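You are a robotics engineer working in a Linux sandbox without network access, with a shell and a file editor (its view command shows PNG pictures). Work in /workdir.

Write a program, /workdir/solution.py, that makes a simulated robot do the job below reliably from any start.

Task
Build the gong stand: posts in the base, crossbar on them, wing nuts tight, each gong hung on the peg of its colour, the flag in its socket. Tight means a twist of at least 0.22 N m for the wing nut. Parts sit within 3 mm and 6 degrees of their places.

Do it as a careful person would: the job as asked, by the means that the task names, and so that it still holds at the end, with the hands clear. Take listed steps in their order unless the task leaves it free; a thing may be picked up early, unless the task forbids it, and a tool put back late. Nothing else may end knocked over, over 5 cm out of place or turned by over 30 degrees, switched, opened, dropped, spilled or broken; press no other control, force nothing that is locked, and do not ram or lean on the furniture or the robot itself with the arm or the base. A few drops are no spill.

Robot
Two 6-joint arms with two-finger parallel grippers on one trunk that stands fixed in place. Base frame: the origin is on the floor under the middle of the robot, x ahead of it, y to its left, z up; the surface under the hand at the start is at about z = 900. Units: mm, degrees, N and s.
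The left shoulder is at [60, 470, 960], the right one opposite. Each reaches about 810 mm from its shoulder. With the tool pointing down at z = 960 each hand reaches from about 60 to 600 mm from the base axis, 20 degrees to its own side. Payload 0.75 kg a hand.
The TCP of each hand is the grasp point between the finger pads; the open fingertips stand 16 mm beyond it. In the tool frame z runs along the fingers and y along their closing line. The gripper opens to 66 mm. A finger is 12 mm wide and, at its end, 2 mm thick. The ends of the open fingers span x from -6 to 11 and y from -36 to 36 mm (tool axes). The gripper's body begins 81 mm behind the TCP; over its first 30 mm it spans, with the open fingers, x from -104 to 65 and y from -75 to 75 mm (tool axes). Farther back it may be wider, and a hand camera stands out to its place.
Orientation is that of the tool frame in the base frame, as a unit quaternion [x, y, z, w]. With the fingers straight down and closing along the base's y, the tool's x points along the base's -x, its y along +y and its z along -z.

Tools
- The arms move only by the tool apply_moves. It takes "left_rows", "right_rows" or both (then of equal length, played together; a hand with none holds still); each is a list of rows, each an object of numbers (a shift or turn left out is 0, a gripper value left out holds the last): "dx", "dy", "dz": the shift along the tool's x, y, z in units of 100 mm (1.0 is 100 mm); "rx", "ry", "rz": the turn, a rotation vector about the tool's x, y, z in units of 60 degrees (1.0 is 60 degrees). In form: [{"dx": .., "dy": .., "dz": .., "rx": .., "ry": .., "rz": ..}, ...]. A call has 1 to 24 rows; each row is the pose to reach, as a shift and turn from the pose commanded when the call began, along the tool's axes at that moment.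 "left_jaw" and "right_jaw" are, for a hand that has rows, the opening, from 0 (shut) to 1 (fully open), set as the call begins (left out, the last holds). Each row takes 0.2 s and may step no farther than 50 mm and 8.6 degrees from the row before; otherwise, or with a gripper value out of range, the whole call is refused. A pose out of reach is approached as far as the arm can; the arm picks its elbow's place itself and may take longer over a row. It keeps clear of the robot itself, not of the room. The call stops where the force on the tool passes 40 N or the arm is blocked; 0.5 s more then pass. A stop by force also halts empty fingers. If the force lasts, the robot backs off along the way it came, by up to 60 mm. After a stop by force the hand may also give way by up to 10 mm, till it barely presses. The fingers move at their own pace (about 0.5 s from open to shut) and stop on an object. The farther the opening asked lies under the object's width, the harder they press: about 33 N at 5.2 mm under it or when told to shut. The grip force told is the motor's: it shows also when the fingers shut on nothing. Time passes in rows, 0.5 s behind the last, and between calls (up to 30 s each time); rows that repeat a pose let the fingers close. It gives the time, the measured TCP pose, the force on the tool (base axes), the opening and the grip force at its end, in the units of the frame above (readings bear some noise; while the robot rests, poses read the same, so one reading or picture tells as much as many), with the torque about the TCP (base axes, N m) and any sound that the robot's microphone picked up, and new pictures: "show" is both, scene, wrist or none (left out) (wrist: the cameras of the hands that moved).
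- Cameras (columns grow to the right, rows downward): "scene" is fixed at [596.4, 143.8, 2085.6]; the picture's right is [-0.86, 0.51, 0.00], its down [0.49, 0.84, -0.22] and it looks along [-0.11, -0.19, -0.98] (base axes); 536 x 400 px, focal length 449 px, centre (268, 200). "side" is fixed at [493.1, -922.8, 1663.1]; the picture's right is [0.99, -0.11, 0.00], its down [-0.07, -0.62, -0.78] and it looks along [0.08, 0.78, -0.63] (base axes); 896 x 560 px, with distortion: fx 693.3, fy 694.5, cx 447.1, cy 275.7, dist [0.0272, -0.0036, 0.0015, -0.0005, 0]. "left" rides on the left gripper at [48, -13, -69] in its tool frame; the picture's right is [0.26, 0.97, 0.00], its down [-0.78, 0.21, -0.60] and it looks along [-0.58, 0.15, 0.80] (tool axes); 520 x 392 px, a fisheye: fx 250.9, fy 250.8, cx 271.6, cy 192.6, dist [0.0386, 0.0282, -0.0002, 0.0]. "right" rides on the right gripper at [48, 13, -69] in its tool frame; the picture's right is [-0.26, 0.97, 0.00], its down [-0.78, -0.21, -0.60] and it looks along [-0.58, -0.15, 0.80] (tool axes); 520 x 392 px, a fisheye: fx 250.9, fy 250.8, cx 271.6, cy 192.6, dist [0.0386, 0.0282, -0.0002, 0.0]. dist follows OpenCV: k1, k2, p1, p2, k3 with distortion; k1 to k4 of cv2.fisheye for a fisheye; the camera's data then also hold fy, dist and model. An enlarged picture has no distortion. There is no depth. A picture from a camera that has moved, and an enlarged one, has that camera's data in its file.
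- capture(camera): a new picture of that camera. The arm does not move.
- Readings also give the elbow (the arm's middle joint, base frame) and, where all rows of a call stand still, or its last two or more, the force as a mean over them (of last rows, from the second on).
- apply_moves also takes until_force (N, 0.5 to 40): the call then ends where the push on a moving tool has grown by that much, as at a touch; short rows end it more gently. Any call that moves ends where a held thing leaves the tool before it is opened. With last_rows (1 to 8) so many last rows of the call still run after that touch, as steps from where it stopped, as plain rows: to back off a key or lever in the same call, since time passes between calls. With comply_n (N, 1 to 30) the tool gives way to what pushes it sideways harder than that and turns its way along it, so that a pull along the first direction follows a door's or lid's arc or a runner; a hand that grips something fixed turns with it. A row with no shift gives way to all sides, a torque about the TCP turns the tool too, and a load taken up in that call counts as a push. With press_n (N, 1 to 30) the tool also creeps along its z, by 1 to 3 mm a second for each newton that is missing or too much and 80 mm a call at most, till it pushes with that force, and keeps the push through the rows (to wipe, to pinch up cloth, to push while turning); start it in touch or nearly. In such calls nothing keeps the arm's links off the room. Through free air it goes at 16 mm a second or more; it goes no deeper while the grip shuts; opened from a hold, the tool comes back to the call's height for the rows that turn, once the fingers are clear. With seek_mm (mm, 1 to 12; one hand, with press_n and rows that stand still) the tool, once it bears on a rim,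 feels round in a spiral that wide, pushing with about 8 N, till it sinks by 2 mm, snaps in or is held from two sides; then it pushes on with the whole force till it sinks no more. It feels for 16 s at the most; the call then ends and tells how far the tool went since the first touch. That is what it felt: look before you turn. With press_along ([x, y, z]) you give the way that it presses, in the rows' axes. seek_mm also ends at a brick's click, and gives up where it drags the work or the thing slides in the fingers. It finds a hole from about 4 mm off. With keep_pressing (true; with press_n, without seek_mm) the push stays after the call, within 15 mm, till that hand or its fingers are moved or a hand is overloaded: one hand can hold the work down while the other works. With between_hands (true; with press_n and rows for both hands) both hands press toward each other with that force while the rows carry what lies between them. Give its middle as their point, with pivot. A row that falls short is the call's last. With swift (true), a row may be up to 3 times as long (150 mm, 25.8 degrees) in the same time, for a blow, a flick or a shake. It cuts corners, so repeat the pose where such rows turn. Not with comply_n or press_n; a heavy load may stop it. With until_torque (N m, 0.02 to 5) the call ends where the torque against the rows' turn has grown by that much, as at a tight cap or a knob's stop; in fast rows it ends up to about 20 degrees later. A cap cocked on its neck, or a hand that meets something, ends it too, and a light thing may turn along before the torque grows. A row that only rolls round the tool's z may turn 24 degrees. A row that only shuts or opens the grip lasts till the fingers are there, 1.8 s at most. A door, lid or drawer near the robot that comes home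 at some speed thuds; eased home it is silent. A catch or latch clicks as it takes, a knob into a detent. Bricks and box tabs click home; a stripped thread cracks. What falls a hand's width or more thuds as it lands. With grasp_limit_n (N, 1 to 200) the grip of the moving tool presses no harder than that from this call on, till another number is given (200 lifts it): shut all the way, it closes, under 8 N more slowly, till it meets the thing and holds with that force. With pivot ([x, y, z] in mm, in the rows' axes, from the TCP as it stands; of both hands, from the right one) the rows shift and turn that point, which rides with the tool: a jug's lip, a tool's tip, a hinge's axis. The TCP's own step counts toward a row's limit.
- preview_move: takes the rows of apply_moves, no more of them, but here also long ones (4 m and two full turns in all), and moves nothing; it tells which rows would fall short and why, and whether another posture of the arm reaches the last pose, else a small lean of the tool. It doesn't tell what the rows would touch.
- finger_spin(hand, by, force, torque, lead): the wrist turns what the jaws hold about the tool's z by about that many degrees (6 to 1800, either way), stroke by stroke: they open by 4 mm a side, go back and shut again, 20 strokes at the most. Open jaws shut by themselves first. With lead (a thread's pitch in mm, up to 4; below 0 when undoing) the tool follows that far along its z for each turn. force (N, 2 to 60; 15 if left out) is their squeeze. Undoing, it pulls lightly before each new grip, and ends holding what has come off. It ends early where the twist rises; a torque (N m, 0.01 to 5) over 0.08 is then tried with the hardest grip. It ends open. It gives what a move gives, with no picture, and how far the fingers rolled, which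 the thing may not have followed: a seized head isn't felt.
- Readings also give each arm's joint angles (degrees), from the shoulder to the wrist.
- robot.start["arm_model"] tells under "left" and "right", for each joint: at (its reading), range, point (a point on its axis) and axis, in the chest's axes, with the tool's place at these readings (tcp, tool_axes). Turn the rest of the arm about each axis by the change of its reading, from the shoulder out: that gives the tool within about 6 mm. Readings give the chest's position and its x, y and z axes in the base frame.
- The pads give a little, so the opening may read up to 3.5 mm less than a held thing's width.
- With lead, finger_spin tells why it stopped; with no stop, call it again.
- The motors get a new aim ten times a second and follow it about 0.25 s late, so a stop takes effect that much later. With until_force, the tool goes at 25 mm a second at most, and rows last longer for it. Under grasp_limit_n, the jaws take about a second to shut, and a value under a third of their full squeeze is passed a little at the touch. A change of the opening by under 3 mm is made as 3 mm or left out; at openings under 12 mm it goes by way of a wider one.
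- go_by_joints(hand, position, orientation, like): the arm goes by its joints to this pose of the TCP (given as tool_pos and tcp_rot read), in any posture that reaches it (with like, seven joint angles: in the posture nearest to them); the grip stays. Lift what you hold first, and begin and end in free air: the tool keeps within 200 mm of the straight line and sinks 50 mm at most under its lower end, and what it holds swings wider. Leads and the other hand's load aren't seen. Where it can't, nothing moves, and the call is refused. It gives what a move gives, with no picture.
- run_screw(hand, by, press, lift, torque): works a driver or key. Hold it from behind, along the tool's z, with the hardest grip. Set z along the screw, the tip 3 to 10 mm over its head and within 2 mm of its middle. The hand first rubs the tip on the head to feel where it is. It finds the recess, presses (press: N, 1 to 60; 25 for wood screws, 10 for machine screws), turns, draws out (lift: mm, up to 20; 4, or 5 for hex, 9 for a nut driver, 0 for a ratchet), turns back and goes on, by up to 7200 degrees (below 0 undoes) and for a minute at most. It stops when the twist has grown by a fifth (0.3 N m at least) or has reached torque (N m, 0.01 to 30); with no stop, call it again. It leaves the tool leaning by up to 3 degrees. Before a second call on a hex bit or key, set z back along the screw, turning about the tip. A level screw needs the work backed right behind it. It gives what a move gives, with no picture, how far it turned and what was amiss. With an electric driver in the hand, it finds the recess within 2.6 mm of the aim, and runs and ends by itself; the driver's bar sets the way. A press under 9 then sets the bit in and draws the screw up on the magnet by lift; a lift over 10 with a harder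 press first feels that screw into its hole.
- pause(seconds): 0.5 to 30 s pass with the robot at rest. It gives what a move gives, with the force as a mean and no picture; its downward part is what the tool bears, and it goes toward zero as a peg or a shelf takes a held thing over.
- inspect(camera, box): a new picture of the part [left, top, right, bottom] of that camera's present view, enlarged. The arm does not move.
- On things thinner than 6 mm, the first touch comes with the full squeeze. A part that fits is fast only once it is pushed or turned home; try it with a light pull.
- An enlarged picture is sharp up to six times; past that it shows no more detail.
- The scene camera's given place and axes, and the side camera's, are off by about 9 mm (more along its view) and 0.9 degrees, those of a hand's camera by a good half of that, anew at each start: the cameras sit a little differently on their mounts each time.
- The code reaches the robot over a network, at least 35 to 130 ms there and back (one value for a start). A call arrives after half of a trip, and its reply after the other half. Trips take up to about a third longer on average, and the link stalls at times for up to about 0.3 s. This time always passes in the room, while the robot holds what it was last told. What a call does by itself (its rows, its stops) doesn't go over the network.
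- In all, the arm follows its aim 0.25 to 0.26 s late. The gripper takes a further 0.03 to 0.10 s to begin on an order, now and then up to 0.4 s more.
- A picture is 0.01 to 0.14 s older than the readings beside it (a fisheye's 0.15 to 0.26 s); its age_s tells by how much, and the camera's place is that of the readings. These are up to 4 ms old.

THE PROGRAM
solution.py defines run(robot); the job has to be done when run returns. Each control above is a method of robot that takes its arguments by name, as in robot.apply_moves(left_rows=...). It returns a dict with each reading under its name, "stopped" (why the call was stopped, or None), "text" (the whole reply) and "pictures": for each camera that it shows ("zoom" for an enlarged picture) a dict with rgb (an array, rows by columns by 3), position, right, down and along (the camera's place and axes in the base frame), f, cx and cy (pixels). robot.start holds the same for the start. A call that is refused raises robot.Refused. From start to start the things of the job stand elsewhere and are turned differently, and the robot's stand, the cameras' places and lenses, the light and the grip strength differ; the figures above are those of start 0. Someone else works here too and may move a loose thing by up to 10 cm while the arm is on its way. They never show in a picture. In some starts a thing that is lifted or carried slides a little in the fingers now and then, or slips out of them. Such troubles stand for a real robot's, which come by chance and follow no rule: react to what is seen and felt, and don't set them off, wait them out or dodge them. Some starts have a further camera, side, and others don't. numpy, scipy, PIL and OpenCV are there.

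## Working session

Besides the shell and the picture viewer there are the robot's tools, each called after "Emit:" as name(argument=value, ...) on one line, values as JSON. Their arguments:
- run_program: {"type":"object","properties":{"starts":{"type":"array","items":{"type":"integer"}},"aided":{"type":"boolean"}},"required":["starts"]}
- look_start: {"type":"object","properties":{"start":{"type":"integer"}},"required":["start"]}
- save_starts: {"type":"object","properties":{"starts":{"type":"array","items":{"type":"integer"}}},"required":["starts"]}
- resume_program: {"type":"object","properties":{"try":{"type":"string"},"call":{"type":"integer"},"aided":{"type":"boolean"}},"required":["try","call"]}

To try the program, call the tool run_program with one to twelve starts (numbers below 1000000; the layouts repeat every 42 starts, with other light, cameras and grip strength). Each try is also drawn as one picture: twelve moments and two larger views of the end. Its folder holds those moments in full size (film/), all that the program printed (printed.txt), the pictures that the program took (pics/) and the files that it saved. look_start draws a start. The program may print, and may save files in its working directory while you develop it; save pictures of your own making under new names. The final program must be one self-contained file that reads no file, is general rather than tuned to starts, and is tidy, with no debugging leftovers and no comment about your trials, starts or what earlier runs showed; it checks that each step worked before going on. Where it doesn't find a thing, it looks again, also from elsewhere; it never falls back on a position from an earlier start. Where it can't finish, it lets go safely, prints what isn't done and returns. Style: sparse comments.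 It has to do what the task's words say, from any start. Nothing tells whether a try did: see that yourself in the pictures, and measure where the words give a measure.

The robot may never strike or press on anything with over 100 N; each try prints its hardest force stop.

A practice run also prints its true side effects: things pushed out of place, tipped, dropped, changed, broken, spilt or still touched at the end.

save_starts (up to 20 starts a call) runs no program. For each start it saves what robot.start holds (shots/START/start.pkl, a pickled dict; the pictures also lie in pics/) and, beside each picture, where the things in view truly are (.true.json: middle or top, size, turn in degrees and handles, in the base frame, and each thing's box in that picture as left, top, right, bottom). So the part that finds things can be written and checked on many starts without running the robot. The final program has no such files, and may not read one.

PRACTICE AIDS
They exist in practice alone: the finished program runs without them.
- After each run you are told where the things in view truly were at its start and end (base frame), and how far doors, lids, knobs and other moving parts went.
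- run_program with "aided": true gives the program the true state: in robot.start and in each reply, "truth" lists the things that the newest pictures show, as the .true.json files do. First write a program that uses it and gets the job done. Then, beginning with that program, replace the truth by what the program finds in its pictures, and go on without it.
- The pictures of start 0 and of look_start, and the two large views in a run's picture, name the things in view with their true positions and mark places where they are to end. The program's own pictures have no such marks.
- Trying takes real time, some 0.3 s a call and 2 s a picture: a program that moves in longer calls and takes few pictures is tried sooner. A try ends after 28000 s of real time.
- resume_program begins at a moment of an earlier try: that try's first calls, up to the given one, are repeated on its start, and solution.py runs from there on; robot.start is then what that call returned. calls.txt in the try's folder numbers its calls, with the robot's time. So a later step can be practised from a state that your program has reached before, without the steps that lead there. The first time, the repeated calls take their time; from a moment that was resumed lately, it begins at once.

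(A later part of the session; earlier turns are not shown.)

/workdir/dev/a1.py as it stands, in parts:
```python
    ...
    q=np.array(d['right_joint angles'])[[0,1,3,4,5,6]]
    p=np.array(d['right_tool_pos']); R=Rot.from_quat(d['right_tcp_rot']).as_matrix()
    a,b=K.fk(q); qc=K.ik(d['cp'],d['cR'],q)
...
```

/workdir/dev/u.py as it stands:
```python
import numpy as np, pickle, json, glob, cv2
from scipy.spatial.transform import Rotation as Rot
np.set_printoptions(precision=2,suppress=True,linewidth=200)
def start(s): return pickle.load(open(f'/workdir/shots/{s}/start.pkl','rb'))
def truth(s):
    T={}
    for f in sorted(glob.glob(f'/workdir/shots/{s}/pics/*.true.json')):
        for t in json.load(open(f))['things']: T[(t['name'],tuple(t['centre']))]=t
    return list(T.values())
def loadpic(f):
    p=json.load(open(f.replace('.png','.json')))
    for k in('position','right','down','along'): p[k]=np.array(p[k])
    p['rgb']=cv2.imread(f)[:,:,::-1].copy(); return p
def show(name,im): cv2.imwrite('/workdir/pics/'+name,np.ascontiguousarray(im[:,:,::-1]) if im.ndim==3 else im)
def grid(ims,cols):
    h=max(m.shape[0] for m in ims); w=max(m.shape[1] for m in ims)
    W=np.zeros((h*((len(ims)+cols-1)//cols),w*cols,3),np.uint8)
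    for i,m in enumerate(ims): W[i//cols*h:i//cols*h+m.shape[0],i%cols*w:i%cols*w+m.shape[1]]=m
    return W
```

View /workdir/pics/a.png

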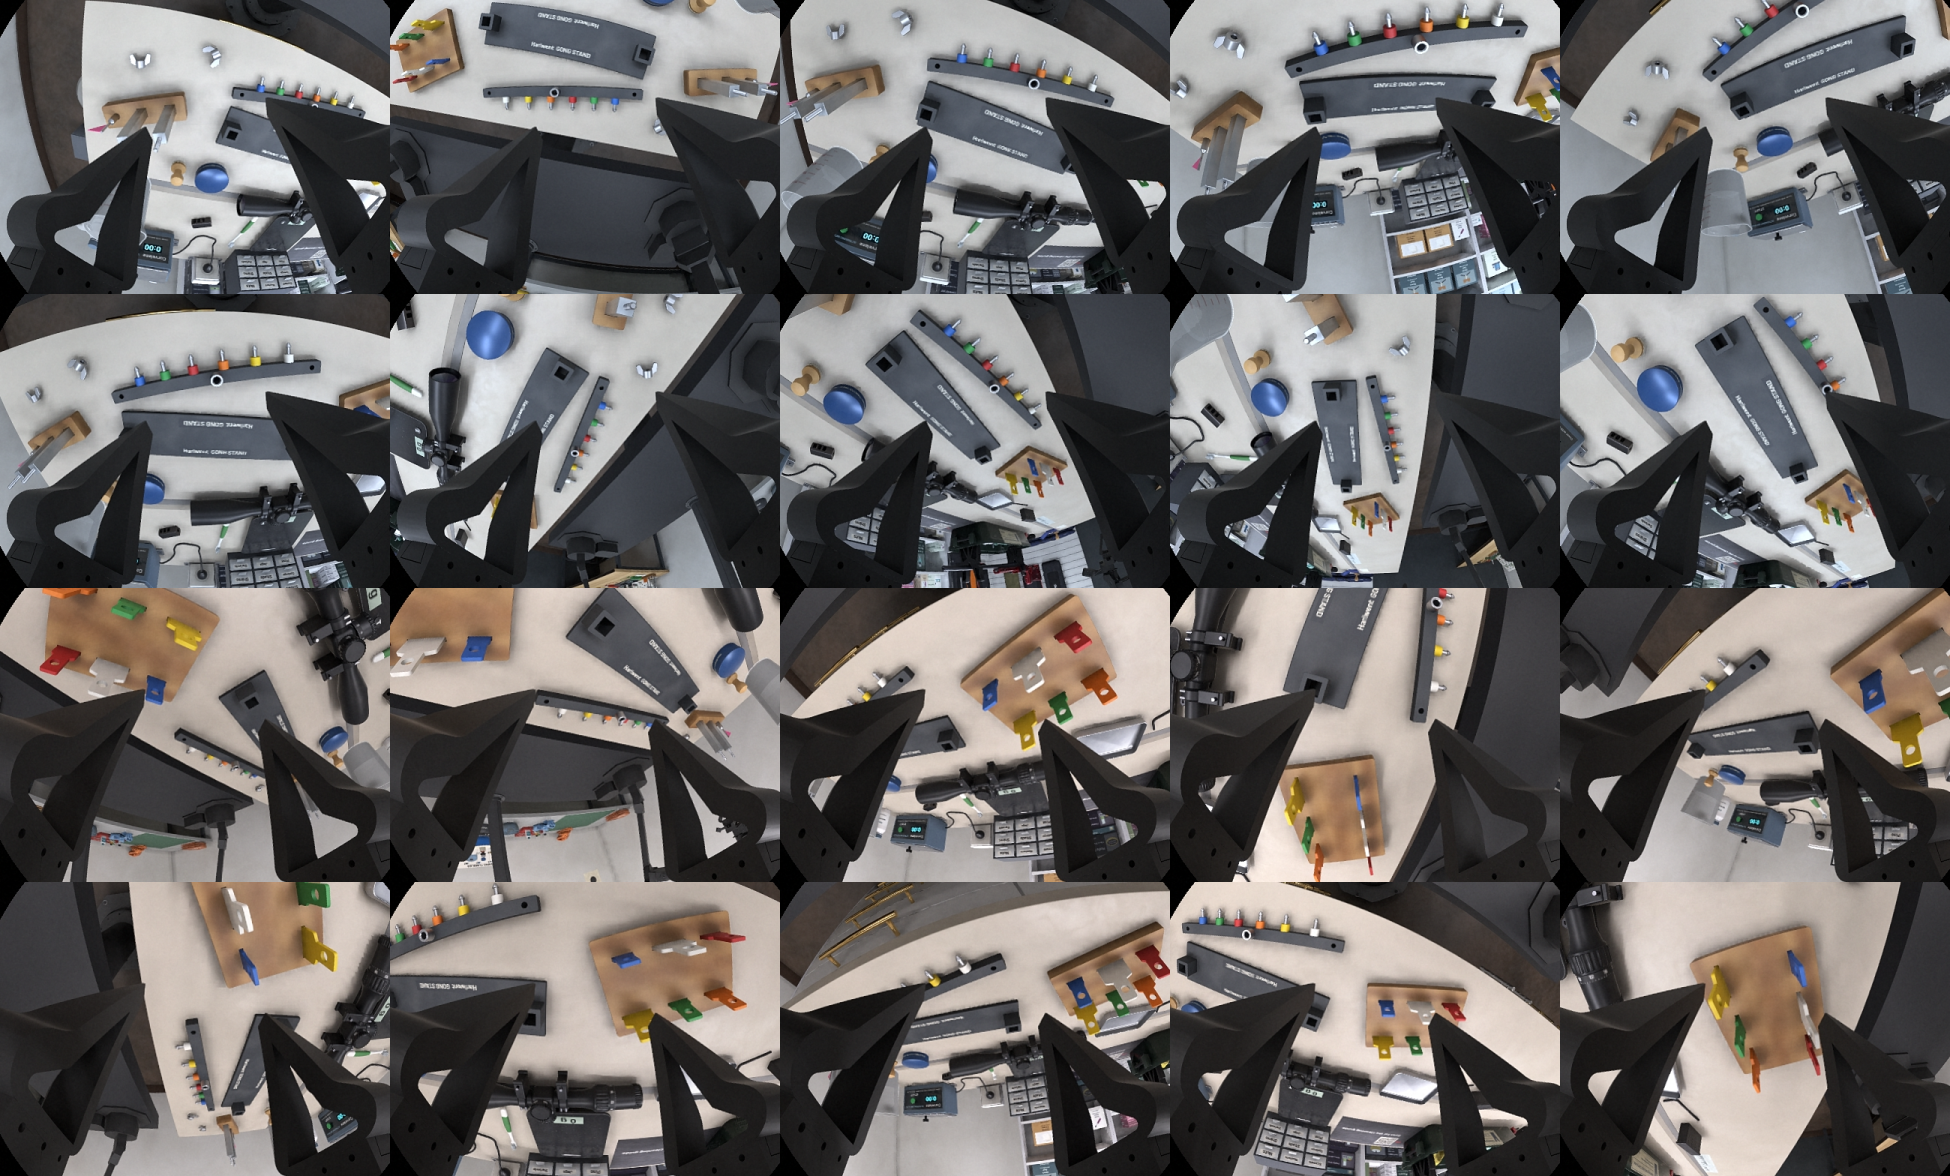

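View /workdir/pics/b.png

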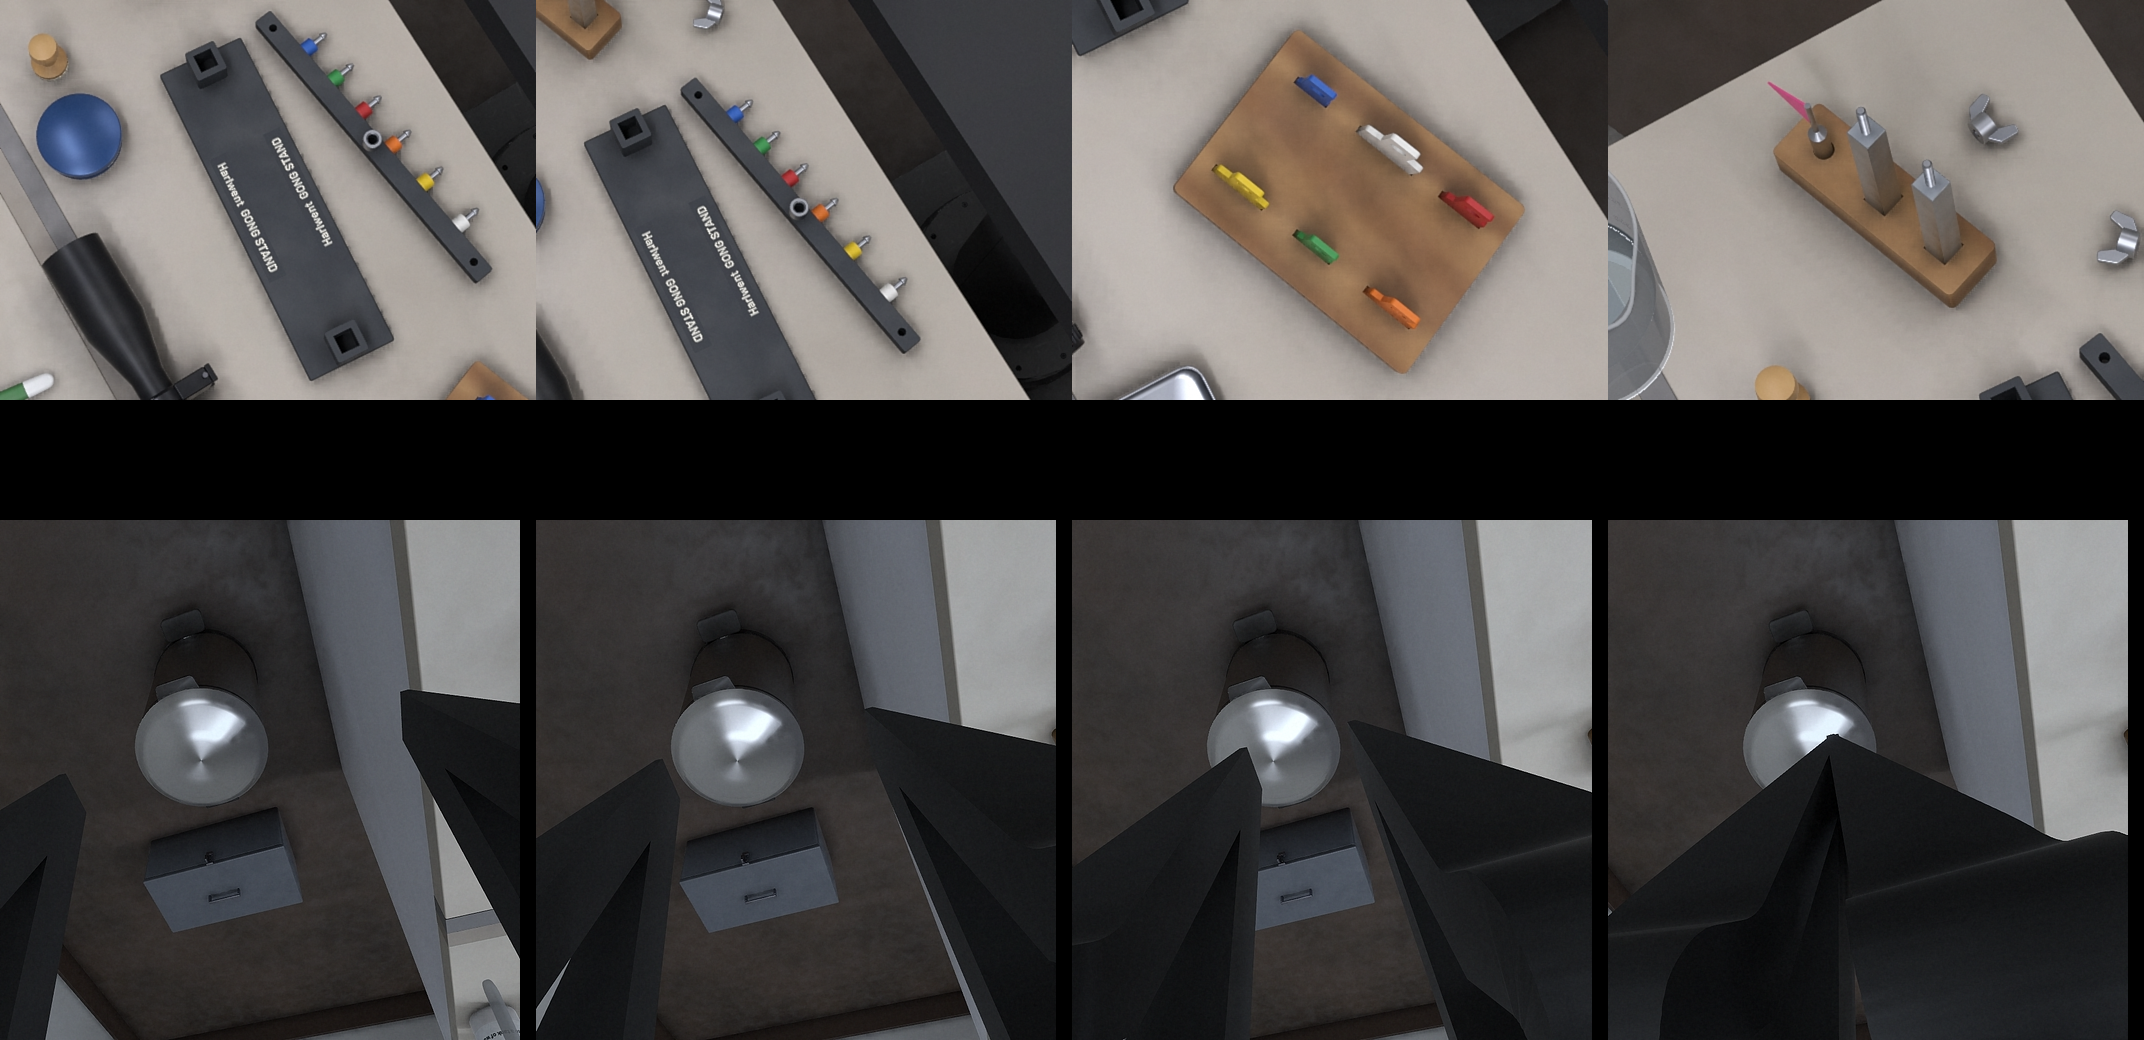

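```bash
mkdir -p /workdir/src; cd /workdir/src; cat > s00_geom.py <<'EOF'
"""Builds the gong stand with two soft arms, guided by edge models fitted to the pictures."""
import itertools

import cv2
import numpy as np
from scipy.spatial import ConvexHull
from scipy.spatial.transform import Rotation

X, Y, Z = np.eye(3)
RNG = np.random.default_rng(0)


class Trouble(Exception):
    pass


# ---------------------------------------------------------------- geometry

def unit(v):
    v = np.asarray(v, float)
    return v / np.maximum(np.linalg.norm(v, axis=-1, keepdims=True), 1e-9)


def norm(v):
    return float(np.linalg.norm(v))


def rot(axis, degrees=1.0):
    return cv2.Rodrigues(np.radians(degrees) * np.asarray(axis, float))[0]


def rotvec(R):
    return Rotation.from_matrix(R).as_rotvec(degrees=True)


def pose(p=(0, 0, 0), R=None):
    T = np.eye(4)
    T[:3, 3] = p
    if R is not None:
        T[:3, :3] = R
    return T


def flat_pose(x, y, z, yaw):
    return pose((x, y, z), rot(Z, yaw))


def inv(T):
    return pose(-T[:3, :3].T @ T[:3, 3], T[:3, :3].T)


def at(T, points):
    return np.asarray(points, float) @ T[:3, :3].T + T[:3, 3]


def shifted(T, shift):
    return pose(T[:3, 3] + shift, T[:3, :3])


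def twist(d, pivot):
    """The rigid move that shifts the pivot by d[:3] and turns about it by d[3:] degrees."""
    R = rot(d[3:])
    return pose(pivot + d[:3] - R @ pivot, R)


def untwist(T, pivot):
    return np.r_[at(T, pivot) - pivot, rotvec(T[:3, :3])]


def between(A, B, share):
    return twist(share * untwist(B @ inv(A), A[:3, 3]), A[:3, 3]) @ A


def yaw_of(v):
    return float(np.degrees(np.arctan2(v[1], v[0])))


def angle(a, b):
    return float(np.degrees(np.arccos(np.clip(unit(a) @ unit(b), -1, 1))))


def frame(z, y):
    z = unit(z)
    x = unit(np.cross(y, z))
    return np.c_[x, np.cross(z, x), z]


def skew(v):
    return np.array([[0, -v[2], v[1]], [v[2], 0, -v[0]], [-v[1], v[0], 0]])


def box_points(x, y, z):
    return np.array(list(itertools.product(x, y, z)), float)


def half_spaces(points):
    return np.unique(ConvexHull(points).equations.round(4), axis=0)


EOF
cat > s10_shape.py <<'EOF'
# ---------------------------------------------------------------- shapes

class Shape:
    """Edge samples (point, tangent, two face normals, length, shade), round flanks and convex solids.

    Shade -1 marks the outline of a dark part, +1 the rim of a dark hole.
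    """

    def __init__(self):
        self.edges, self.flanks, self.solids, self.corners = np.zeros((0, 14)), [], [], []

    def edge(self, a, b, n1, n2, shade=0, trim=0.0):
        length = norm(b - a) - 2 * trim
        count = max(2, round(length / (2 if length < 40 else 4)))
        way = unit(b - a)
        rows = [np.r_[a + way * (trim + (i + .5) * length / count), way, n1, n2, length / count, shade]
                for i in range(count)]
        self.edges = np.vstack([self.edges, rows])

    def solid(self, points):
        self.solids.append(half_spaces(points))
        self.corners.append(np.asarray(points, float))

    def prism(self, outline, z0, z1, T=np.eye(4), shade=0, trim=.5, skip=(), foot=True, solid=True):
        R, n = T[:3, :3], len(outline)
        low, top = (at(T, [(x, y, z) for x, y in outline]) for z in (z0, z1))
        out = [unit(np.cross(low[(i + 1) % n] - low[i], R @ Z)) for i in range(n)]
        for i in range(n):
            if i in skip:
                continue
            self.edge(top[i], top[(i + 1) % n], out[i], R @ Z, shade, trim)
            if foot:
                self.edge(low[i], low[(i + 1) % n], out[i], -R @ Z, shade, trim)
            if (i - 1) % n not in skip and out[i] @ out[i - 1] < .8:
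                self.edge(low[i], top[i], out[i], out[i - 1], shade)
        if solid:
            self.solid(np.r_[low, top])

    def block(self, sx, sy, z0, z1, x=0.0, **how):
        outline = [(x - sx / 2, -sy / 2), (x + sx / 2, -sy / 2), (x + sx / 2, sy / 2), (x - sx / 2, sy / 2)]
        self.prism(outline, z0, z1, **how)

    def square_hole(self, side, centre):
        for k in range(4):
            out, way = rot(Z, 90 * k) @ X, rot(Z, 90 * k) @ Y
            self.edge(centre + (out - way) * side / 2, centre + (out + way) * side / 2, Z, Z, 1, .5)
            self.edges[-8:, 3:6] = way

    def ring(self, radius, z, T, slopes, shade=0):
        """A circle round T's z axis; slopes are the two faces' normals as (radial, axial)."""
        count = int(np.clip(radius * 4, 12, 28))
        for k in range(count):
            R = T[:3, :3] @ rot(Z, 360 * k / count)
            n1, n2 = (R @ unit((r, 0, a)) for r, a in slopes)
            row = np.r_[T[:3, 3] + R @ (radius, 0, z), R @ Y, n1, n2, 2 * np.pi * radius / count, shade]
            self.edges = np.vstack([self.edges, row])

    def round_hole(self, radius, z, T=np.eye(4), facing=1, shade=1):
        self.ring(radius, z, T, [(0, facing)] * 2, shade)

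    def lathe(self, profile, T=np.eye(4), foot=True, top=True):
        slopes = [(0, -1)] + [(b[1] - a[1], a[0] - b[0]) for a, b in zip(profile, profile[1:])] + [(0, 1)]
        for i, (r, z) in enumerate(profile):
            if (i or foot) and (i < len(profile) - 1 or top):
                self.ring(r, z, T, slopes[i:i + 2])
        for a, b in zip(profile, profile[1:]):
            if b[1] - a[1] > 1.5:
                self.flanks.append((T, a, b))
        turn = np.arange(10) * np.pi / 5
        self.solid(at(T, [(r * np.cos(t), r * np.sin(t), z) for r, z in profile for t in turn]))

    def seen_from(self, eye):
        """Rows of point, tangent, length and the sign of the step in brightness to the tangent's side."""
        e = self.edges
        look = unit(eye - e[:, :3])
        f1, f2 = (e[:, 6:9] * look).sum(1), (e[:, 9:12] * look).sum(1)
        side = np.sign((np.cross(e[:, 3:6], look) * (e[:, 6:9] + e[:, 9:12])).sum(1))
        sign = np.where(e[:, 13] > 0, 1, np.where((e[:, 13] < 0) & (f1 * f2 < 0), side, 0))
        rows = [np.c_[e[:, :6], e[:, 12], sign][np.maximum(f1, f2) > .1]]
        for T, (r0, z0), (r1, z1) in self.flanks:
            local = at(inv(T), eye)
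            lean = (r0 + (r1 - r0) * (local[2] - z0) / (z1 - z0)) / max(norm(local[:2]), 1e-6)
            if abs(lean) < .95:
                count = max(2, round((z1 - z0) / 2))
                for way in (-1, 1):
                    t = np.arctan2(local[1], local[0]) + way * np.arccos(lean)
                    a, b = at(T, [(r * np.cos(t), r * np.sin(t), z) for r, z in ((r0, z0), (r1, z1))])
                    points = a + (np.arange(count)[:, None] + .5) / count * (b - a)
                    rows.append(np.c_[points, np.tile(np.r_[unit(b - a), norm(b - a) / count, 0], (count, 1))])
        return np.vstack(rows)

    def hides(self, eye, points, grow=-.35):
        hidden = np.zeros(len(points), bool)
        for planes in self.solids:
            start = planes[:, :3] @ eye + planes[:, 3] - grow
            rate = (points - eye) @ planes[:, :3].T
            cut = -start / np.where(np.abs(rate) < 1e-9, 1e-9, rate)
            enter = np.where(rate < 0, cut, 0).max(1)
            hidden |= enter < np.minimum(np.where(rate >= 0, cut, 1).min(1), 1)
        return hidden


EOF
sed -i '/self.edges\[-8:, 3:6\] = way/d' s10_shape.py
cat > s20_view.py <<'EOF'
# ---------------------------------------------------------------- pictures and fitting

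class View:
    """A picture, the pose of its camera and the fingers that stand in it."""

    def __init__(self, picture, T=None, screens=()):
        self.rgb = np.ascontiguousarray(picture["rgb"], np.uint8)
        self.height, self.width = self.rgb.shape[:2]
        self.focal = np.array([picture["f"], picture.get("fy", picture["f"])])
        self.centre = np.array([picture["cx"], picture["cy"]]) - .5
        self.dist = picture["dist"] if picture.get("model") == "fisheye" else None
        axes = np.c_[picture["right"], picture["down"], picture["along"]]
        self.told = pose(picture["position"], Rotation.from_matrix(axes).as_matrix())
        self.T = self.told if T is None else T
        self.screens = list(screens)
        self.image = cv2.GaussianBlur(self.rgb.astype(np.float32), (0, 0), .7)
        self.maps = {}

    def pixels(self, points):
        p = at(inv(self.T), points)
        if self.dist is None:
            return p[..., :2] / np.maximum(p[..., 2:], 1e-3) * self.focal + self.centre
        r = np.maximum(np.linalg.norm(p[..., :2], axis=-1, keepdims=True), 1e-9)
        t = np.arctan2(r, p[..., 2:])
        bent = t * (1 + sum(k * t ** (2 * i + 2) for i, k in enumerate(self.dist)))
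        return p[..., :2] / r * bent * self.focal + self.centre

    def inside(self, uv, margin=3):
        ok = (uv >= margin).all(-1) & (uv < (self.width - 1 - margin, self.height - 1 - margin)).all(-1)
        return ok if self.dist is None else ok & (np.linalg.norm((uv - self.centre) / self.focal, axis=-1) < 1.08)

    def sample(self, uv, image=None):
        grid = uv.reshape(len(uv), -1, 2).astype(np.float32)
        image = self.image if image is None else image
        out = cv2.remap(image, grid[..., 0], grid[..., 1], cv2.INTER_LINEAR, borderMode=cv2.BORDER_REPLICATE)
        return out.reshape(*uv.shape[:-1], -1)

    def edge_maps(self, slack):
        """Edge strength by direction (16 signed, then 8 unsigned), spread over slack pixels."""
        if 0 not in self.maps:
            gx, gy = (cv2.Sobel(self.image, cv2.CV_32F, *d, scale=1 / 8) for d in ((1, 0), (0, 1)))
            level = cv2.blur(self.image.mean(2), (5, 5)) + 40
            whole = np.sqrt((gx ** 2 + gy ** 2).mean(2)) + 1e-3
            power = (whole / level) ** 2
            power = power / (power + .03 ** 2)
            signed, plain = [], []
            for k in range(8):
                along = gx * np.cos(k * np.pi / 8) + gy * np.sin(k * np.pi / 8)
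                plain.append(power * ((along ** 2).mean(2) / whole ** 2) ** 4)
                signed.append(along.mean(2) > 0)
            self.maps[0] = np.array([m * s for m, s in zip(plain, signed)]
                                    + [m * ~s for m, s in zip(plain, signed)] + plain, np.float32)
        if slack not in self.maps:
            disc = cv2.getStructuringElement(cv2.MORPH_ELLIPSE, (slack // 2 * 2 + 1,) * 2)
            self.maps[slack] = np.array([cv2.GaussianBlur(cv2.dilate(m, disc), (0, 0), slack * .6)
                                         for m in self.maps[0]])
        return self.maps[slack]


class Outline:
    """The visible edge samples of placed shapes in a view, and how they shift with a twist about the pivot."""

    def __init__(self, view, placed, others, pivot):
        eye, rows = view.T[:3, 3], []
        for shape, T in placed:
            r = shape.seen_from(at(inv(T), eye))
            rows.append(np.c_[at(T, r[:, :3]), r[:, 3:6] @ T[:3, :3].T, r[:, 6:]])
        self.keep = np.zeros(sum(map(len, rows)), bool)
        rows = np.vstack(rows)
        index = np.flatnonzero(view.inside(view.pixels(rows[:, :3])) & ((rows[:, :3] - eye) @ view.T[:3, 2] > 10))
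        for shapes, grow in ((placed, -.35), (others, .3), (view.screens, 1.0)):
            for shape, T in shapes:
                index = index[~shape.hides(at(inv(T), eye), at(inv(T), rows[index, :3]), grow)]
        self.keep[index] = True
        rows = rows[index]
        self.view, self.points, self.sign = view, rows[:, :3], rows[:, 7]
        self.uv = view.pixels(self.points)
        slide = np.stack([view.pixels(self.points + .05 * a) - self.uv for a in (X, Y, Z)], -1) / .05
        tangent = np.einsum("nij,nj->ni", slide, rows[:, 3:6])
        self.normal = unit(tangent)[:, ::-1] * (-1, 1)
        self.weight = np.minimum(np.linalg.norm(tangent, axis=1) * rows[:, 6] / 4, 1)
        arm = np.radians(self.points - pivot)
        self.jac = np.concatenate([slide, np.cross(arm[:, None], slide)], 2)

    def scores(self, twists, slack):
        maps = self.view.edge_maps(slack)
        pick = np.arange(0, len(self.uv), len(self.uv) // 350 + 1)
        towards = self.normal[pick] * np.where(self.sign[pick] < 0, -1, 1)[:, None]
        way = np.round(np.arctan2(towards[:, 1], towards[:, 0]) * 8 / np.pi).astype(int) % 16
        way = np.where(self.sign[pick] == 0, 16 + way % 8, way)
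        u, v = ((self.uv[pick, k] + .5).astype(np.float32) + (twists @ self.jac[pick, k].T).astype(np.float32)
                for k in (0, 1))
        u, v = np.clip(u, 0, self.view.width - 1).astype(int), np.clip(v, 0, self.view.height - 1).astype(int)
        return maps[way, v, u] @ self.weight[pick] / self.weight[pick].sum()

    def match(self, reach):
        """Per sample, the offset along its normal to the most likely edge, and that edge's strength."""
        steps = np.arange(-np.ceil(reach) - 2, np.ceil(reach) + 2.1, .5)
        line = self.uv[:, None] + steps[None, :, None] * self.normal[:, None]
        side = self.normal[:, None, ::-1] * (1, -1)
        values = sum(self.view.sample(line + k * side) for k in (-1, 0, 1)) / 3
        rise = values[:, 2:] - values[:, :-2]
        power = np.sqrt((rise ** 2).mean(2))
        contrast = (power / (values[:, 1:-1].mean(2) + 40))[:, 1:-1]
        right = (rise.mean(2) * self.sign[:, None] >= 0)[:, 1:-1]
        before, here, after = power[:, :-2], power[:, 1:-1], power[:, 2:]
        offset = steps[2:-2] + .25 * (before - after) / np.minimum(before - 2 * here + after, -1e-6)
        peak = (here >= before) & (here > after) & right
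        strength = np.where(peak, contrast ** 2 / (contrast ** 2 + .025 ** 2), 0)
        offset = np.where(peak, offset, 0)
        best = (strength * (contrast + .1) * np.exp(-.5 * (offset / (.6 * reach)) ** 2)).argmax(1)
        rows = np.arange(len(best))
        return offset[rows, best], strength[rows, best]


class Fit:
    """Moves placed shapes as one body, within a prior spread, till their edges lie on those in the views."""

    def __init__(self, views, placed, spread, pivot, others=(), search=True, free=0.0):
        self.views, self.placed, self.others, self.pivot = views, placed, others, np.asarray(pivot, float)
        self.cov = spread if np.ndim(spread) == 2 else np.diag(np.square(spread))
        self.prior = np.linalg.inv(self.cov + 1e-8 * np.eye(6))
        starts = self.search() if search else [np.zeros(6)]
        results = [self.refine(d) for d in starts]
        self.merit, self.d, self.quality, self.support, self.info = max(results, key=lambda r: r[0])
        self.move = twist(self.d, self.pivot)

    def outlines(self, d):
        move = twist(d, self.pivot)
        placed = [(shape, move @ T) for shape, T in self.placed]
        lines = [Outline(view, placed, self.others, self.pivot + d[:3]) for view in self.views]
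        return [line for line in lines if len(line.uv) > 5]

    def search(self):
        lines = self.outlines(np.zeros(6))
        if not lines:
            return [np.zeros(6)]
        root = np.linalg.cholesky(self.cov + 1e-8 * np.eye(6))
        shift = np.concatenate([line.jac @ root for line in lines])
        gains, axes = np.linalg.eigh(np.einsum("nij,nik->jk", shift, shift) / len(shift))
        gains = np.sqrt(np.maximum(gains, 1e-9))
        slack = next((s for s in (1, 2, 4) if np.prod(np.maximum(3 * gains / s, 1)) < 4000), 8)
        trials = np.r_[np.zeros((1, 6)), RNG.normal(size=(5000, 6)) * 1.15]
        while True:
            scores = sum(line.scores(trials @ root.T, slack) for line in lines) / len(lines)
            scores -= .003 * (trials ** 2).sum(1)
            order, best = np.argsort(-scores), []
            while len(order) and len(best) < (12 if slack > 1 else 3):
                best.append(trials[order[0]])
                order = order[np.linalg.norm((trials[order] - best[-1]) @ axes * gains, axis=1) > 1.5 * slack]
            if slack == 1:
                return [root @ b for b in best]
            jitter = RNG.normal(size=(len(best), 250, 6)) * np.minimum(.7 * slack / gains, .7)
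            trials = np.r_[best, (np.array(best)[:, None] + jitter @ axes.T).reshape(-1, 6)]
            slack //= 2

    def refine(self, d):
        for reach in (4, 3, 2.5, 2, 2):
            lines = self.outlines(d)
            if not lines:
                return -1.0, d, 0.0, 0.0, np.zeros((6, 6))
            offset, strength = np.concatenate([line.match(reach) for line in lines], 1)
            jac = np.concatenate([np.einsum("ni,nij->nj", line.normal, line.jac) for line in lines])
            weight = np.concatenate([line.weight for line in lines])
            step = np.zeros(6)
            for _ in range(4):
                trust = weight * strength / (1 + ((offset - jac @ step) / (.4 * reach)) ** 2) ** 2
                info = (jac.T * trust) @ jac
                step = np.linalg.solve(info + self.prior, (jac.T * trust) @ offset - self.prior @ d)
            d = untwist(twist(step, self.pivot + d[:3]) @ twist(d, self.pivot), self.pivot)
        support = float((weight * strength) @ np.exp(-.5 * ((offset - jac @ step) / .9) ** 2))
        quality = support / weight.sum()
        return quality - .004 * d @ self.prior @ d, d, quality, support, info


EOF
cat > s15_parts.py <<'EOF'
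# ---------------------------------------------------------------- the parts

D = dict(plate=6., sock=28., hole=17., sockx=130., barw=16., barh=14., barhole=3.6, holex=130., colr=6., coll=12., pinr=2., pinl=10., barbr=3.5, barbl=6., tipr=1.5,
         fsr=8., fsh=28., fsi=4.2, pegz=7., p0=90., p1=48., p2=11., p3=-24., p4=-57., p5=-88., postl=112., studr=3., tabw=20., ghole=5., gholez=20.)
COLOURS = ("white", "yellow", "orange", "red", "green", "blue")
GONG_WIDTH = dict(zip(COLOURS, (42, 38, 34, 30, 27, 24)))
UPRIGHT = pose(R=rot(X, 90))


def base_shape(D=D):
    s = Shape()
    s.block(300, 80, 0, D['plate'], shade=-1, trim=4)
    for x in (-D['sockx'], D['sockx']):
        s.block(D['sock'], D['sock'], D['plate'], 34, x, trim=2)
        s.square_hole(D['hole'], np.array([x, 0, 34]))
    return s


def bar_shape(D=D):
    s = Shape()
    s.block(300, D['barw'], 0, D['barh'], shade=-1, trim=2)
    for x in (-D['holex'], D['holex']):
        s.round_hole(D['barhole'], D['barh'], pose((x, 0, 0)))
        s.round_hole(D['barhole'], 0, pose((x, 0, 0)), -1)
    s.lathe([(D['fsr'], D['barh']), (D['fsr'], D['fsh'])])
    s.round_hole(D['fsi'], D['fsh'])
    for i in range(6):
        T = pose((-D['p%d' % i], -D['barw'] / 2, D['pegz']), rot(X, 90))
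        a = D['coll']; b = a + D['pinl']
        s.lathe([(D['colr'], 0), (D['colr'], a)], T)
        s.lathe([(D['pinr'], a), (D['pinr'], b)], T, top=False)
        s.lathe([(D['barbr'], b), (D['tipr'], b + D['barbl'])], T)
    return s


def post_shape(D=D):
    s = Shape()
    s.block(16, 16, 0, D['postl'])
    s.lathe([(D['studr'], D['postl']), (D['studr'], 137), (2, 138)])
    return s


def gong_shape(colour, D=D):
    s, w, t = Shape(), GONG_WIDTH[colour] / 2, D['tabw'] / 2
    h = 2 * w + 33
    s.prism([(-w, 0), (w, 0), (w, 2 * w), (t, 2 * w), (t, h), (-t, h), (-t, 2 * w), (-w, 2 * w)], -2, 2, UPRIGHT, solid=False)
    s.solid(box_points((-w, w), (-2, 2), (0, 2 * w)))
    s.solid(box_points((-t, t), (-2, 2), (0, h)))
    for face in (-1, 1):
        s.round_hole(D['ghole'], 2 * face, pose((0, 0, h - D['gholez']), rot(X, 90)), face, 0)
    return s


def holder_shape(sx, sy, sz):
    s = Shape()
    s.block(sx, sy, 0, sz, trim=6)
    return s


EOF
cat > ../dev/lib.py <<'EOF'
import glob as _g, os as _os
for _f in sorted(_g.glob('/workdir/src/s*.py')):
    exec(compile(open(_f).read(),_f,'exec'))
from u import start, truth, loadpic, show, grid, pickle, json, glob
def draw(view,placed,others=(),k=2,col=(0,255,0),im=None,crop=None):
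    im=cv2.resize(view.rgb,None,fx=k,fy=k,interpolation=cv2.INTER_CUBIC) if im is None else im
    o=Outline(view,placed,others,np.zeros(3))
    for p,n,s in zip(o.uv,o.normal,o.sign):
        c=(p+.5)*k-.5; t=n[::-1]*(1,-1)*1.5
        cv2.line(im,tuple(int(x*16) for x in c-t),tuple(int(x*16) for x in c+t),col,1,cv2.LINE_AA,4)
        if s and crop=='sign': cv2.line(im,tuple(int(x*16) for x in c),tuple(int(x*16) for x in c+n*s*4),(255,0,0),1,cv2.LINE_AA,4)
    return im
EOF
cat > ../dev/a4.py <<'EOF'
from lib import *
import time
L=pickle.load(open('/workdir/runs/007_start0/log.pkl','rb'))
P=[(d['tag'],d['hand'],c,b,p) for d in L for c,b,p in d.get('pics',[])]
T={t['name']:t for t in truth(0)}
def fp(n,z=900): t=T[n]; return flat_pose(*t['centre'][:2],z,t['yaw'])
placed=[(base_shape(),fp('gong stand base')),(bar_shape(),fp('crossbar')@pose((0,14,0))),(holder_shape(180,130,16),fp('slotted gong holder')),(holder_shape(150,45,24),fp('post holder'))]
placed+=[(gong_shape(c),fp(c+' gong',905)) for c in COLOURS]
placed+=[(post_shape(),flat_pose(*t['centre'][:2],905,t['yaw'])) for t in truth(0) if t['name']=='square post']
ims=[]
for t,h,c,b,p in P[4:8]:
    v=View(p); t0=time.time()
    f=Fit([v],placed,[12,12,12,1,1,1],[420,-50,900])
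    print(f.d,f.quality,f.support,time.time()-t0)
    v.T=inv(f.move)@v.T
    ims.append(draw(v,placed,k=1,crop='sign'))
show('a.png',grid(ims,2))
EOF
cd ../dev; python3 a4.py
```

```text
[  5.63  -7.86 -10.24  -0.27   0.45  -0.47] 0.49098747817925265 612.5934745991659 1.144822597503662
[  5.44 -10.58  -9.77   0.23   0.84  -0.5 ] 0.488841799310141 583.1750296228587 1.1531848907470703
[  4.98  -5.51 -11.93  -0.28   0.19  -0.61] 0.5445038331230793 558.0100452846099 0.9453134536743164
[ 4.41 -8.04 -7.93  0.05  0.15 -0.09] 0.6106099891900072 377.21431190178856 0.8668651580810547
```

View /workdir/pics/a.png

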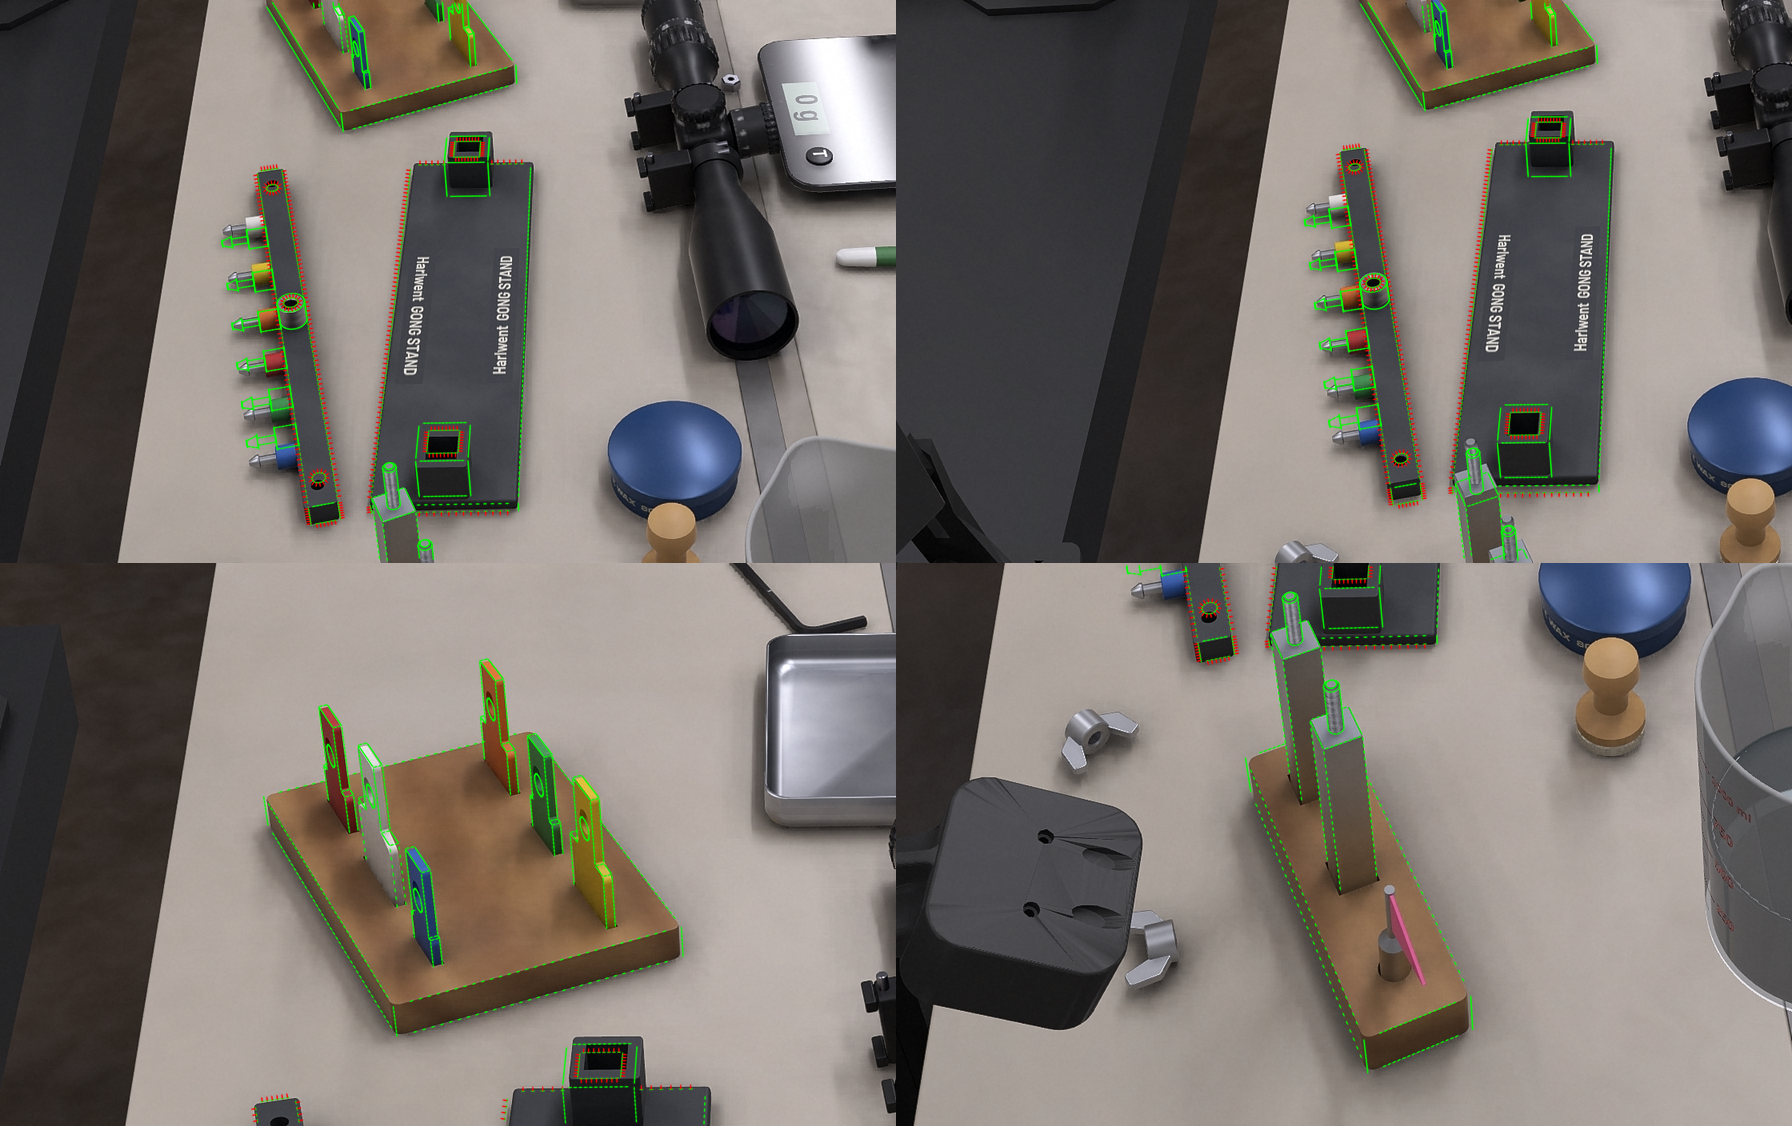

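```bash
cd /workdir/dev; cat > a5.py <<'EOF'
from lib import *
L=pickle.load(open('/workdir/runs/007_start0/log.pkl','rb'))
P=[(d['tag'],d['hand'],c,b,p) for d in L for c,b,p in d.get('pics',[])]
ims=[]
A=np.array([p['rgb'] for t,h,c,b,p in P if t=='calp' and b is None and h=='right'])
m=np.percentile(A,80,axis=0); m=(255*(m/255)**.55).clip(0,255).astype('u1')
m=cv2.resize(m,None,fx=3,fy=3,interpolation=cv2.INTER_CUBIC)
for u in range(0,520,50): cv2.line(m,(u*3,0),(u*3,15),(255,0,0),1); cv2.putText(m,str(u),(u*3,30),0,.5,(255,0,0))
for u in range(0,392,50): cv2.line(m,(0,u*3),(15,u*3),(255,0,0),1); cv2.putText(m,str(u),(18,u*3+5),0,.5,(255,0,0))
show('a.png',m)
print([ (d['hand'],d[d['hand']+'_width']) for d in L if d['tag']=='jaw'])
for h in('left','right'):
  for s in (0,1,2):
    st=start(s); v=View(st['pictures'][h]); T=pose(st[h+'_tool_pos'],Rotation.from_quat(st[h+'_tcp_rot']).as_matrix())
    M=inv(T)@v.told; print(h,M[:3,3],rotvec(M[:3,:3]),v.centre,v.focal,v.dist)
EOF
python3 a5.py
```

```text
[('right', 66.0), ('right', 40.0), ('right', 20.0), ('right', 0.0), ('right', 65.8), ('left', 66.0), ('left', 40.0), ('left', 20.0), ('left', 0.0), ('left', 66.0)]
left [ 47.99 -12.58 -70.19] [-31.06 -24.    72.39] [271.1 192.1] [250.9 250.8] [ 0.04  0.03 -0.    0.  ]
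left [ 47.77 -12.42 -70.16] [-31.06 -24.06  72.3 ] [271.1 192.1] [250.9 250.8] [ 0.04  0.03 -0.    0.  ]
left [ 47.74 -12.78 -70.02] [-31.2  -23.91  72.48] [271.1 192.1] [250.9 250.8] [ 0.04  0.03 -0.    0.  ]
right [ 47.6   12.65 -69.06] [-25.74 -33.35 100.85] [271.1 192.1] [250.9 250.8] [ 0.04  0.03 -0.    0.  ]
right [ 47.64  12.64 -69.16] [-25.63 -33.39 100.68] [271.1 192.1] [250.9 250.8] [ 0.04  0.03 -0.    0.  ]
right [ 47.51  13.14 -69.17] [-25.61 -33.31 100.88] [271.1 192.1] [250.9 250.8] [ 0.04  0.03 -0.    0.  ]
```

View /workdir/pics/a.png

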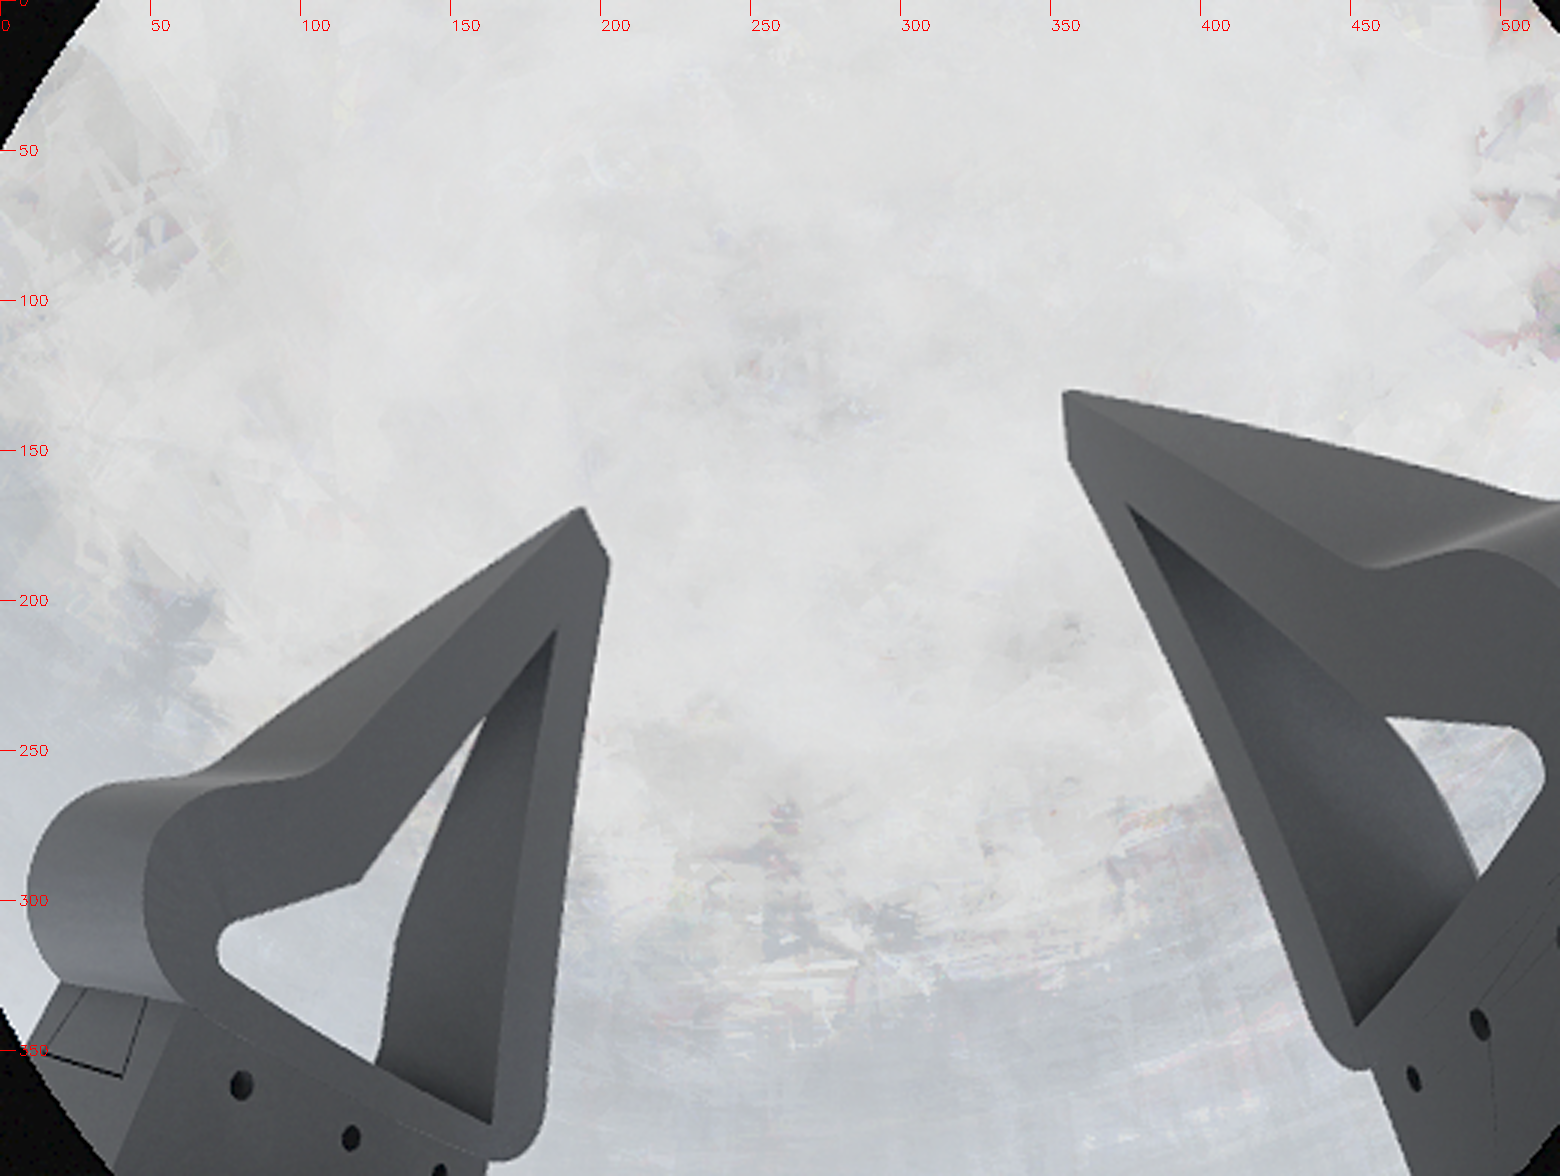

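```bash
cd /workdir/dev; cat >> lib.py <<'EOF'
def rays(v,uv):
    d=(np.asarray(uv,float)-v.centre)/v.focal
    if v.dist is None: p=np.concatenate([d,np.ones_like(d[...,:1])],-1)
    else:
        b=np.linalg.norm(d,axis=-1,keepdims=True); t=b.copy()
        for _ in range(12): t=b/(1+sum(k*t**(2*i+2) for i,k in enumerate(v.dist)))
        p=np.concatenate([d/b*np.sin(t),np.cos(t)],-1)
    return unit(p)@v.T[:3,:3].T
def tool_of(d,h): return pose(d[h+'_tool_pos'],Rotation.from_quat(d[h+'_tcp_rot']).as_matrix())
EOF
cat > a6.py <<'EOF'
from lib import *
st=start(0); v=View(st['pictures']['right']); v.T=inv(tool_of(st,'right'))@v.told
c=v.T[:3,3]
for y,pts in((-33,dict(A=(585,508),B=(610,562),C=(547,1095),F=(330,760),H1=(557,630),H2=(492,1125),G=(145,900),G2=(190,1005),G3=(495,1160))),(33,dict(A=(1063,392),B=(1069,460),C=(1313,1025),F=(1360,565),H1=(1127,503),H2=(1356,1027)))):
    for k,p in pts.items():
        r=rays(v,(np.array(p)+.5)/3-.5); print(y,k,c+r*(y-c[1])/r[1])
ims=[]
for s in range(12):
    for h in('left','right'):
        ims.append(start(s)['pictures'][h]['rgb'][100:230,150:400])
show('a.png',grid(ims,6))
EOF
python3 a6.py
```

```text
-33 A [  3.34 -33.    20.86]
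-33 B [ -6.12 -33.    20.32]
-33 C [-21.12 -33.   -50.04]
-33 F [ 17.96 -33.   -37.87]
-33 H1 [ -0.96 -33.    -1.09]
-33 H2 [-13.31 -33.   -55.33]
-33 G [ 25.   -33.   -54.88]
-33 G2 [ 19.09 -33.   -58.51]
-33 G3 [-14.81 -33.   -58.19]
33 A [ 7.65 33.   13.05]
33 B [-2.05 33.   13.33]
33 C [ -7.43  33.   -55.44]
33 F [ 24.09  33.   -44.6 ]
33 H1 [ 5.34 33.   -9.08]
33 H2 [ -0.63  33.   -58.03]
```

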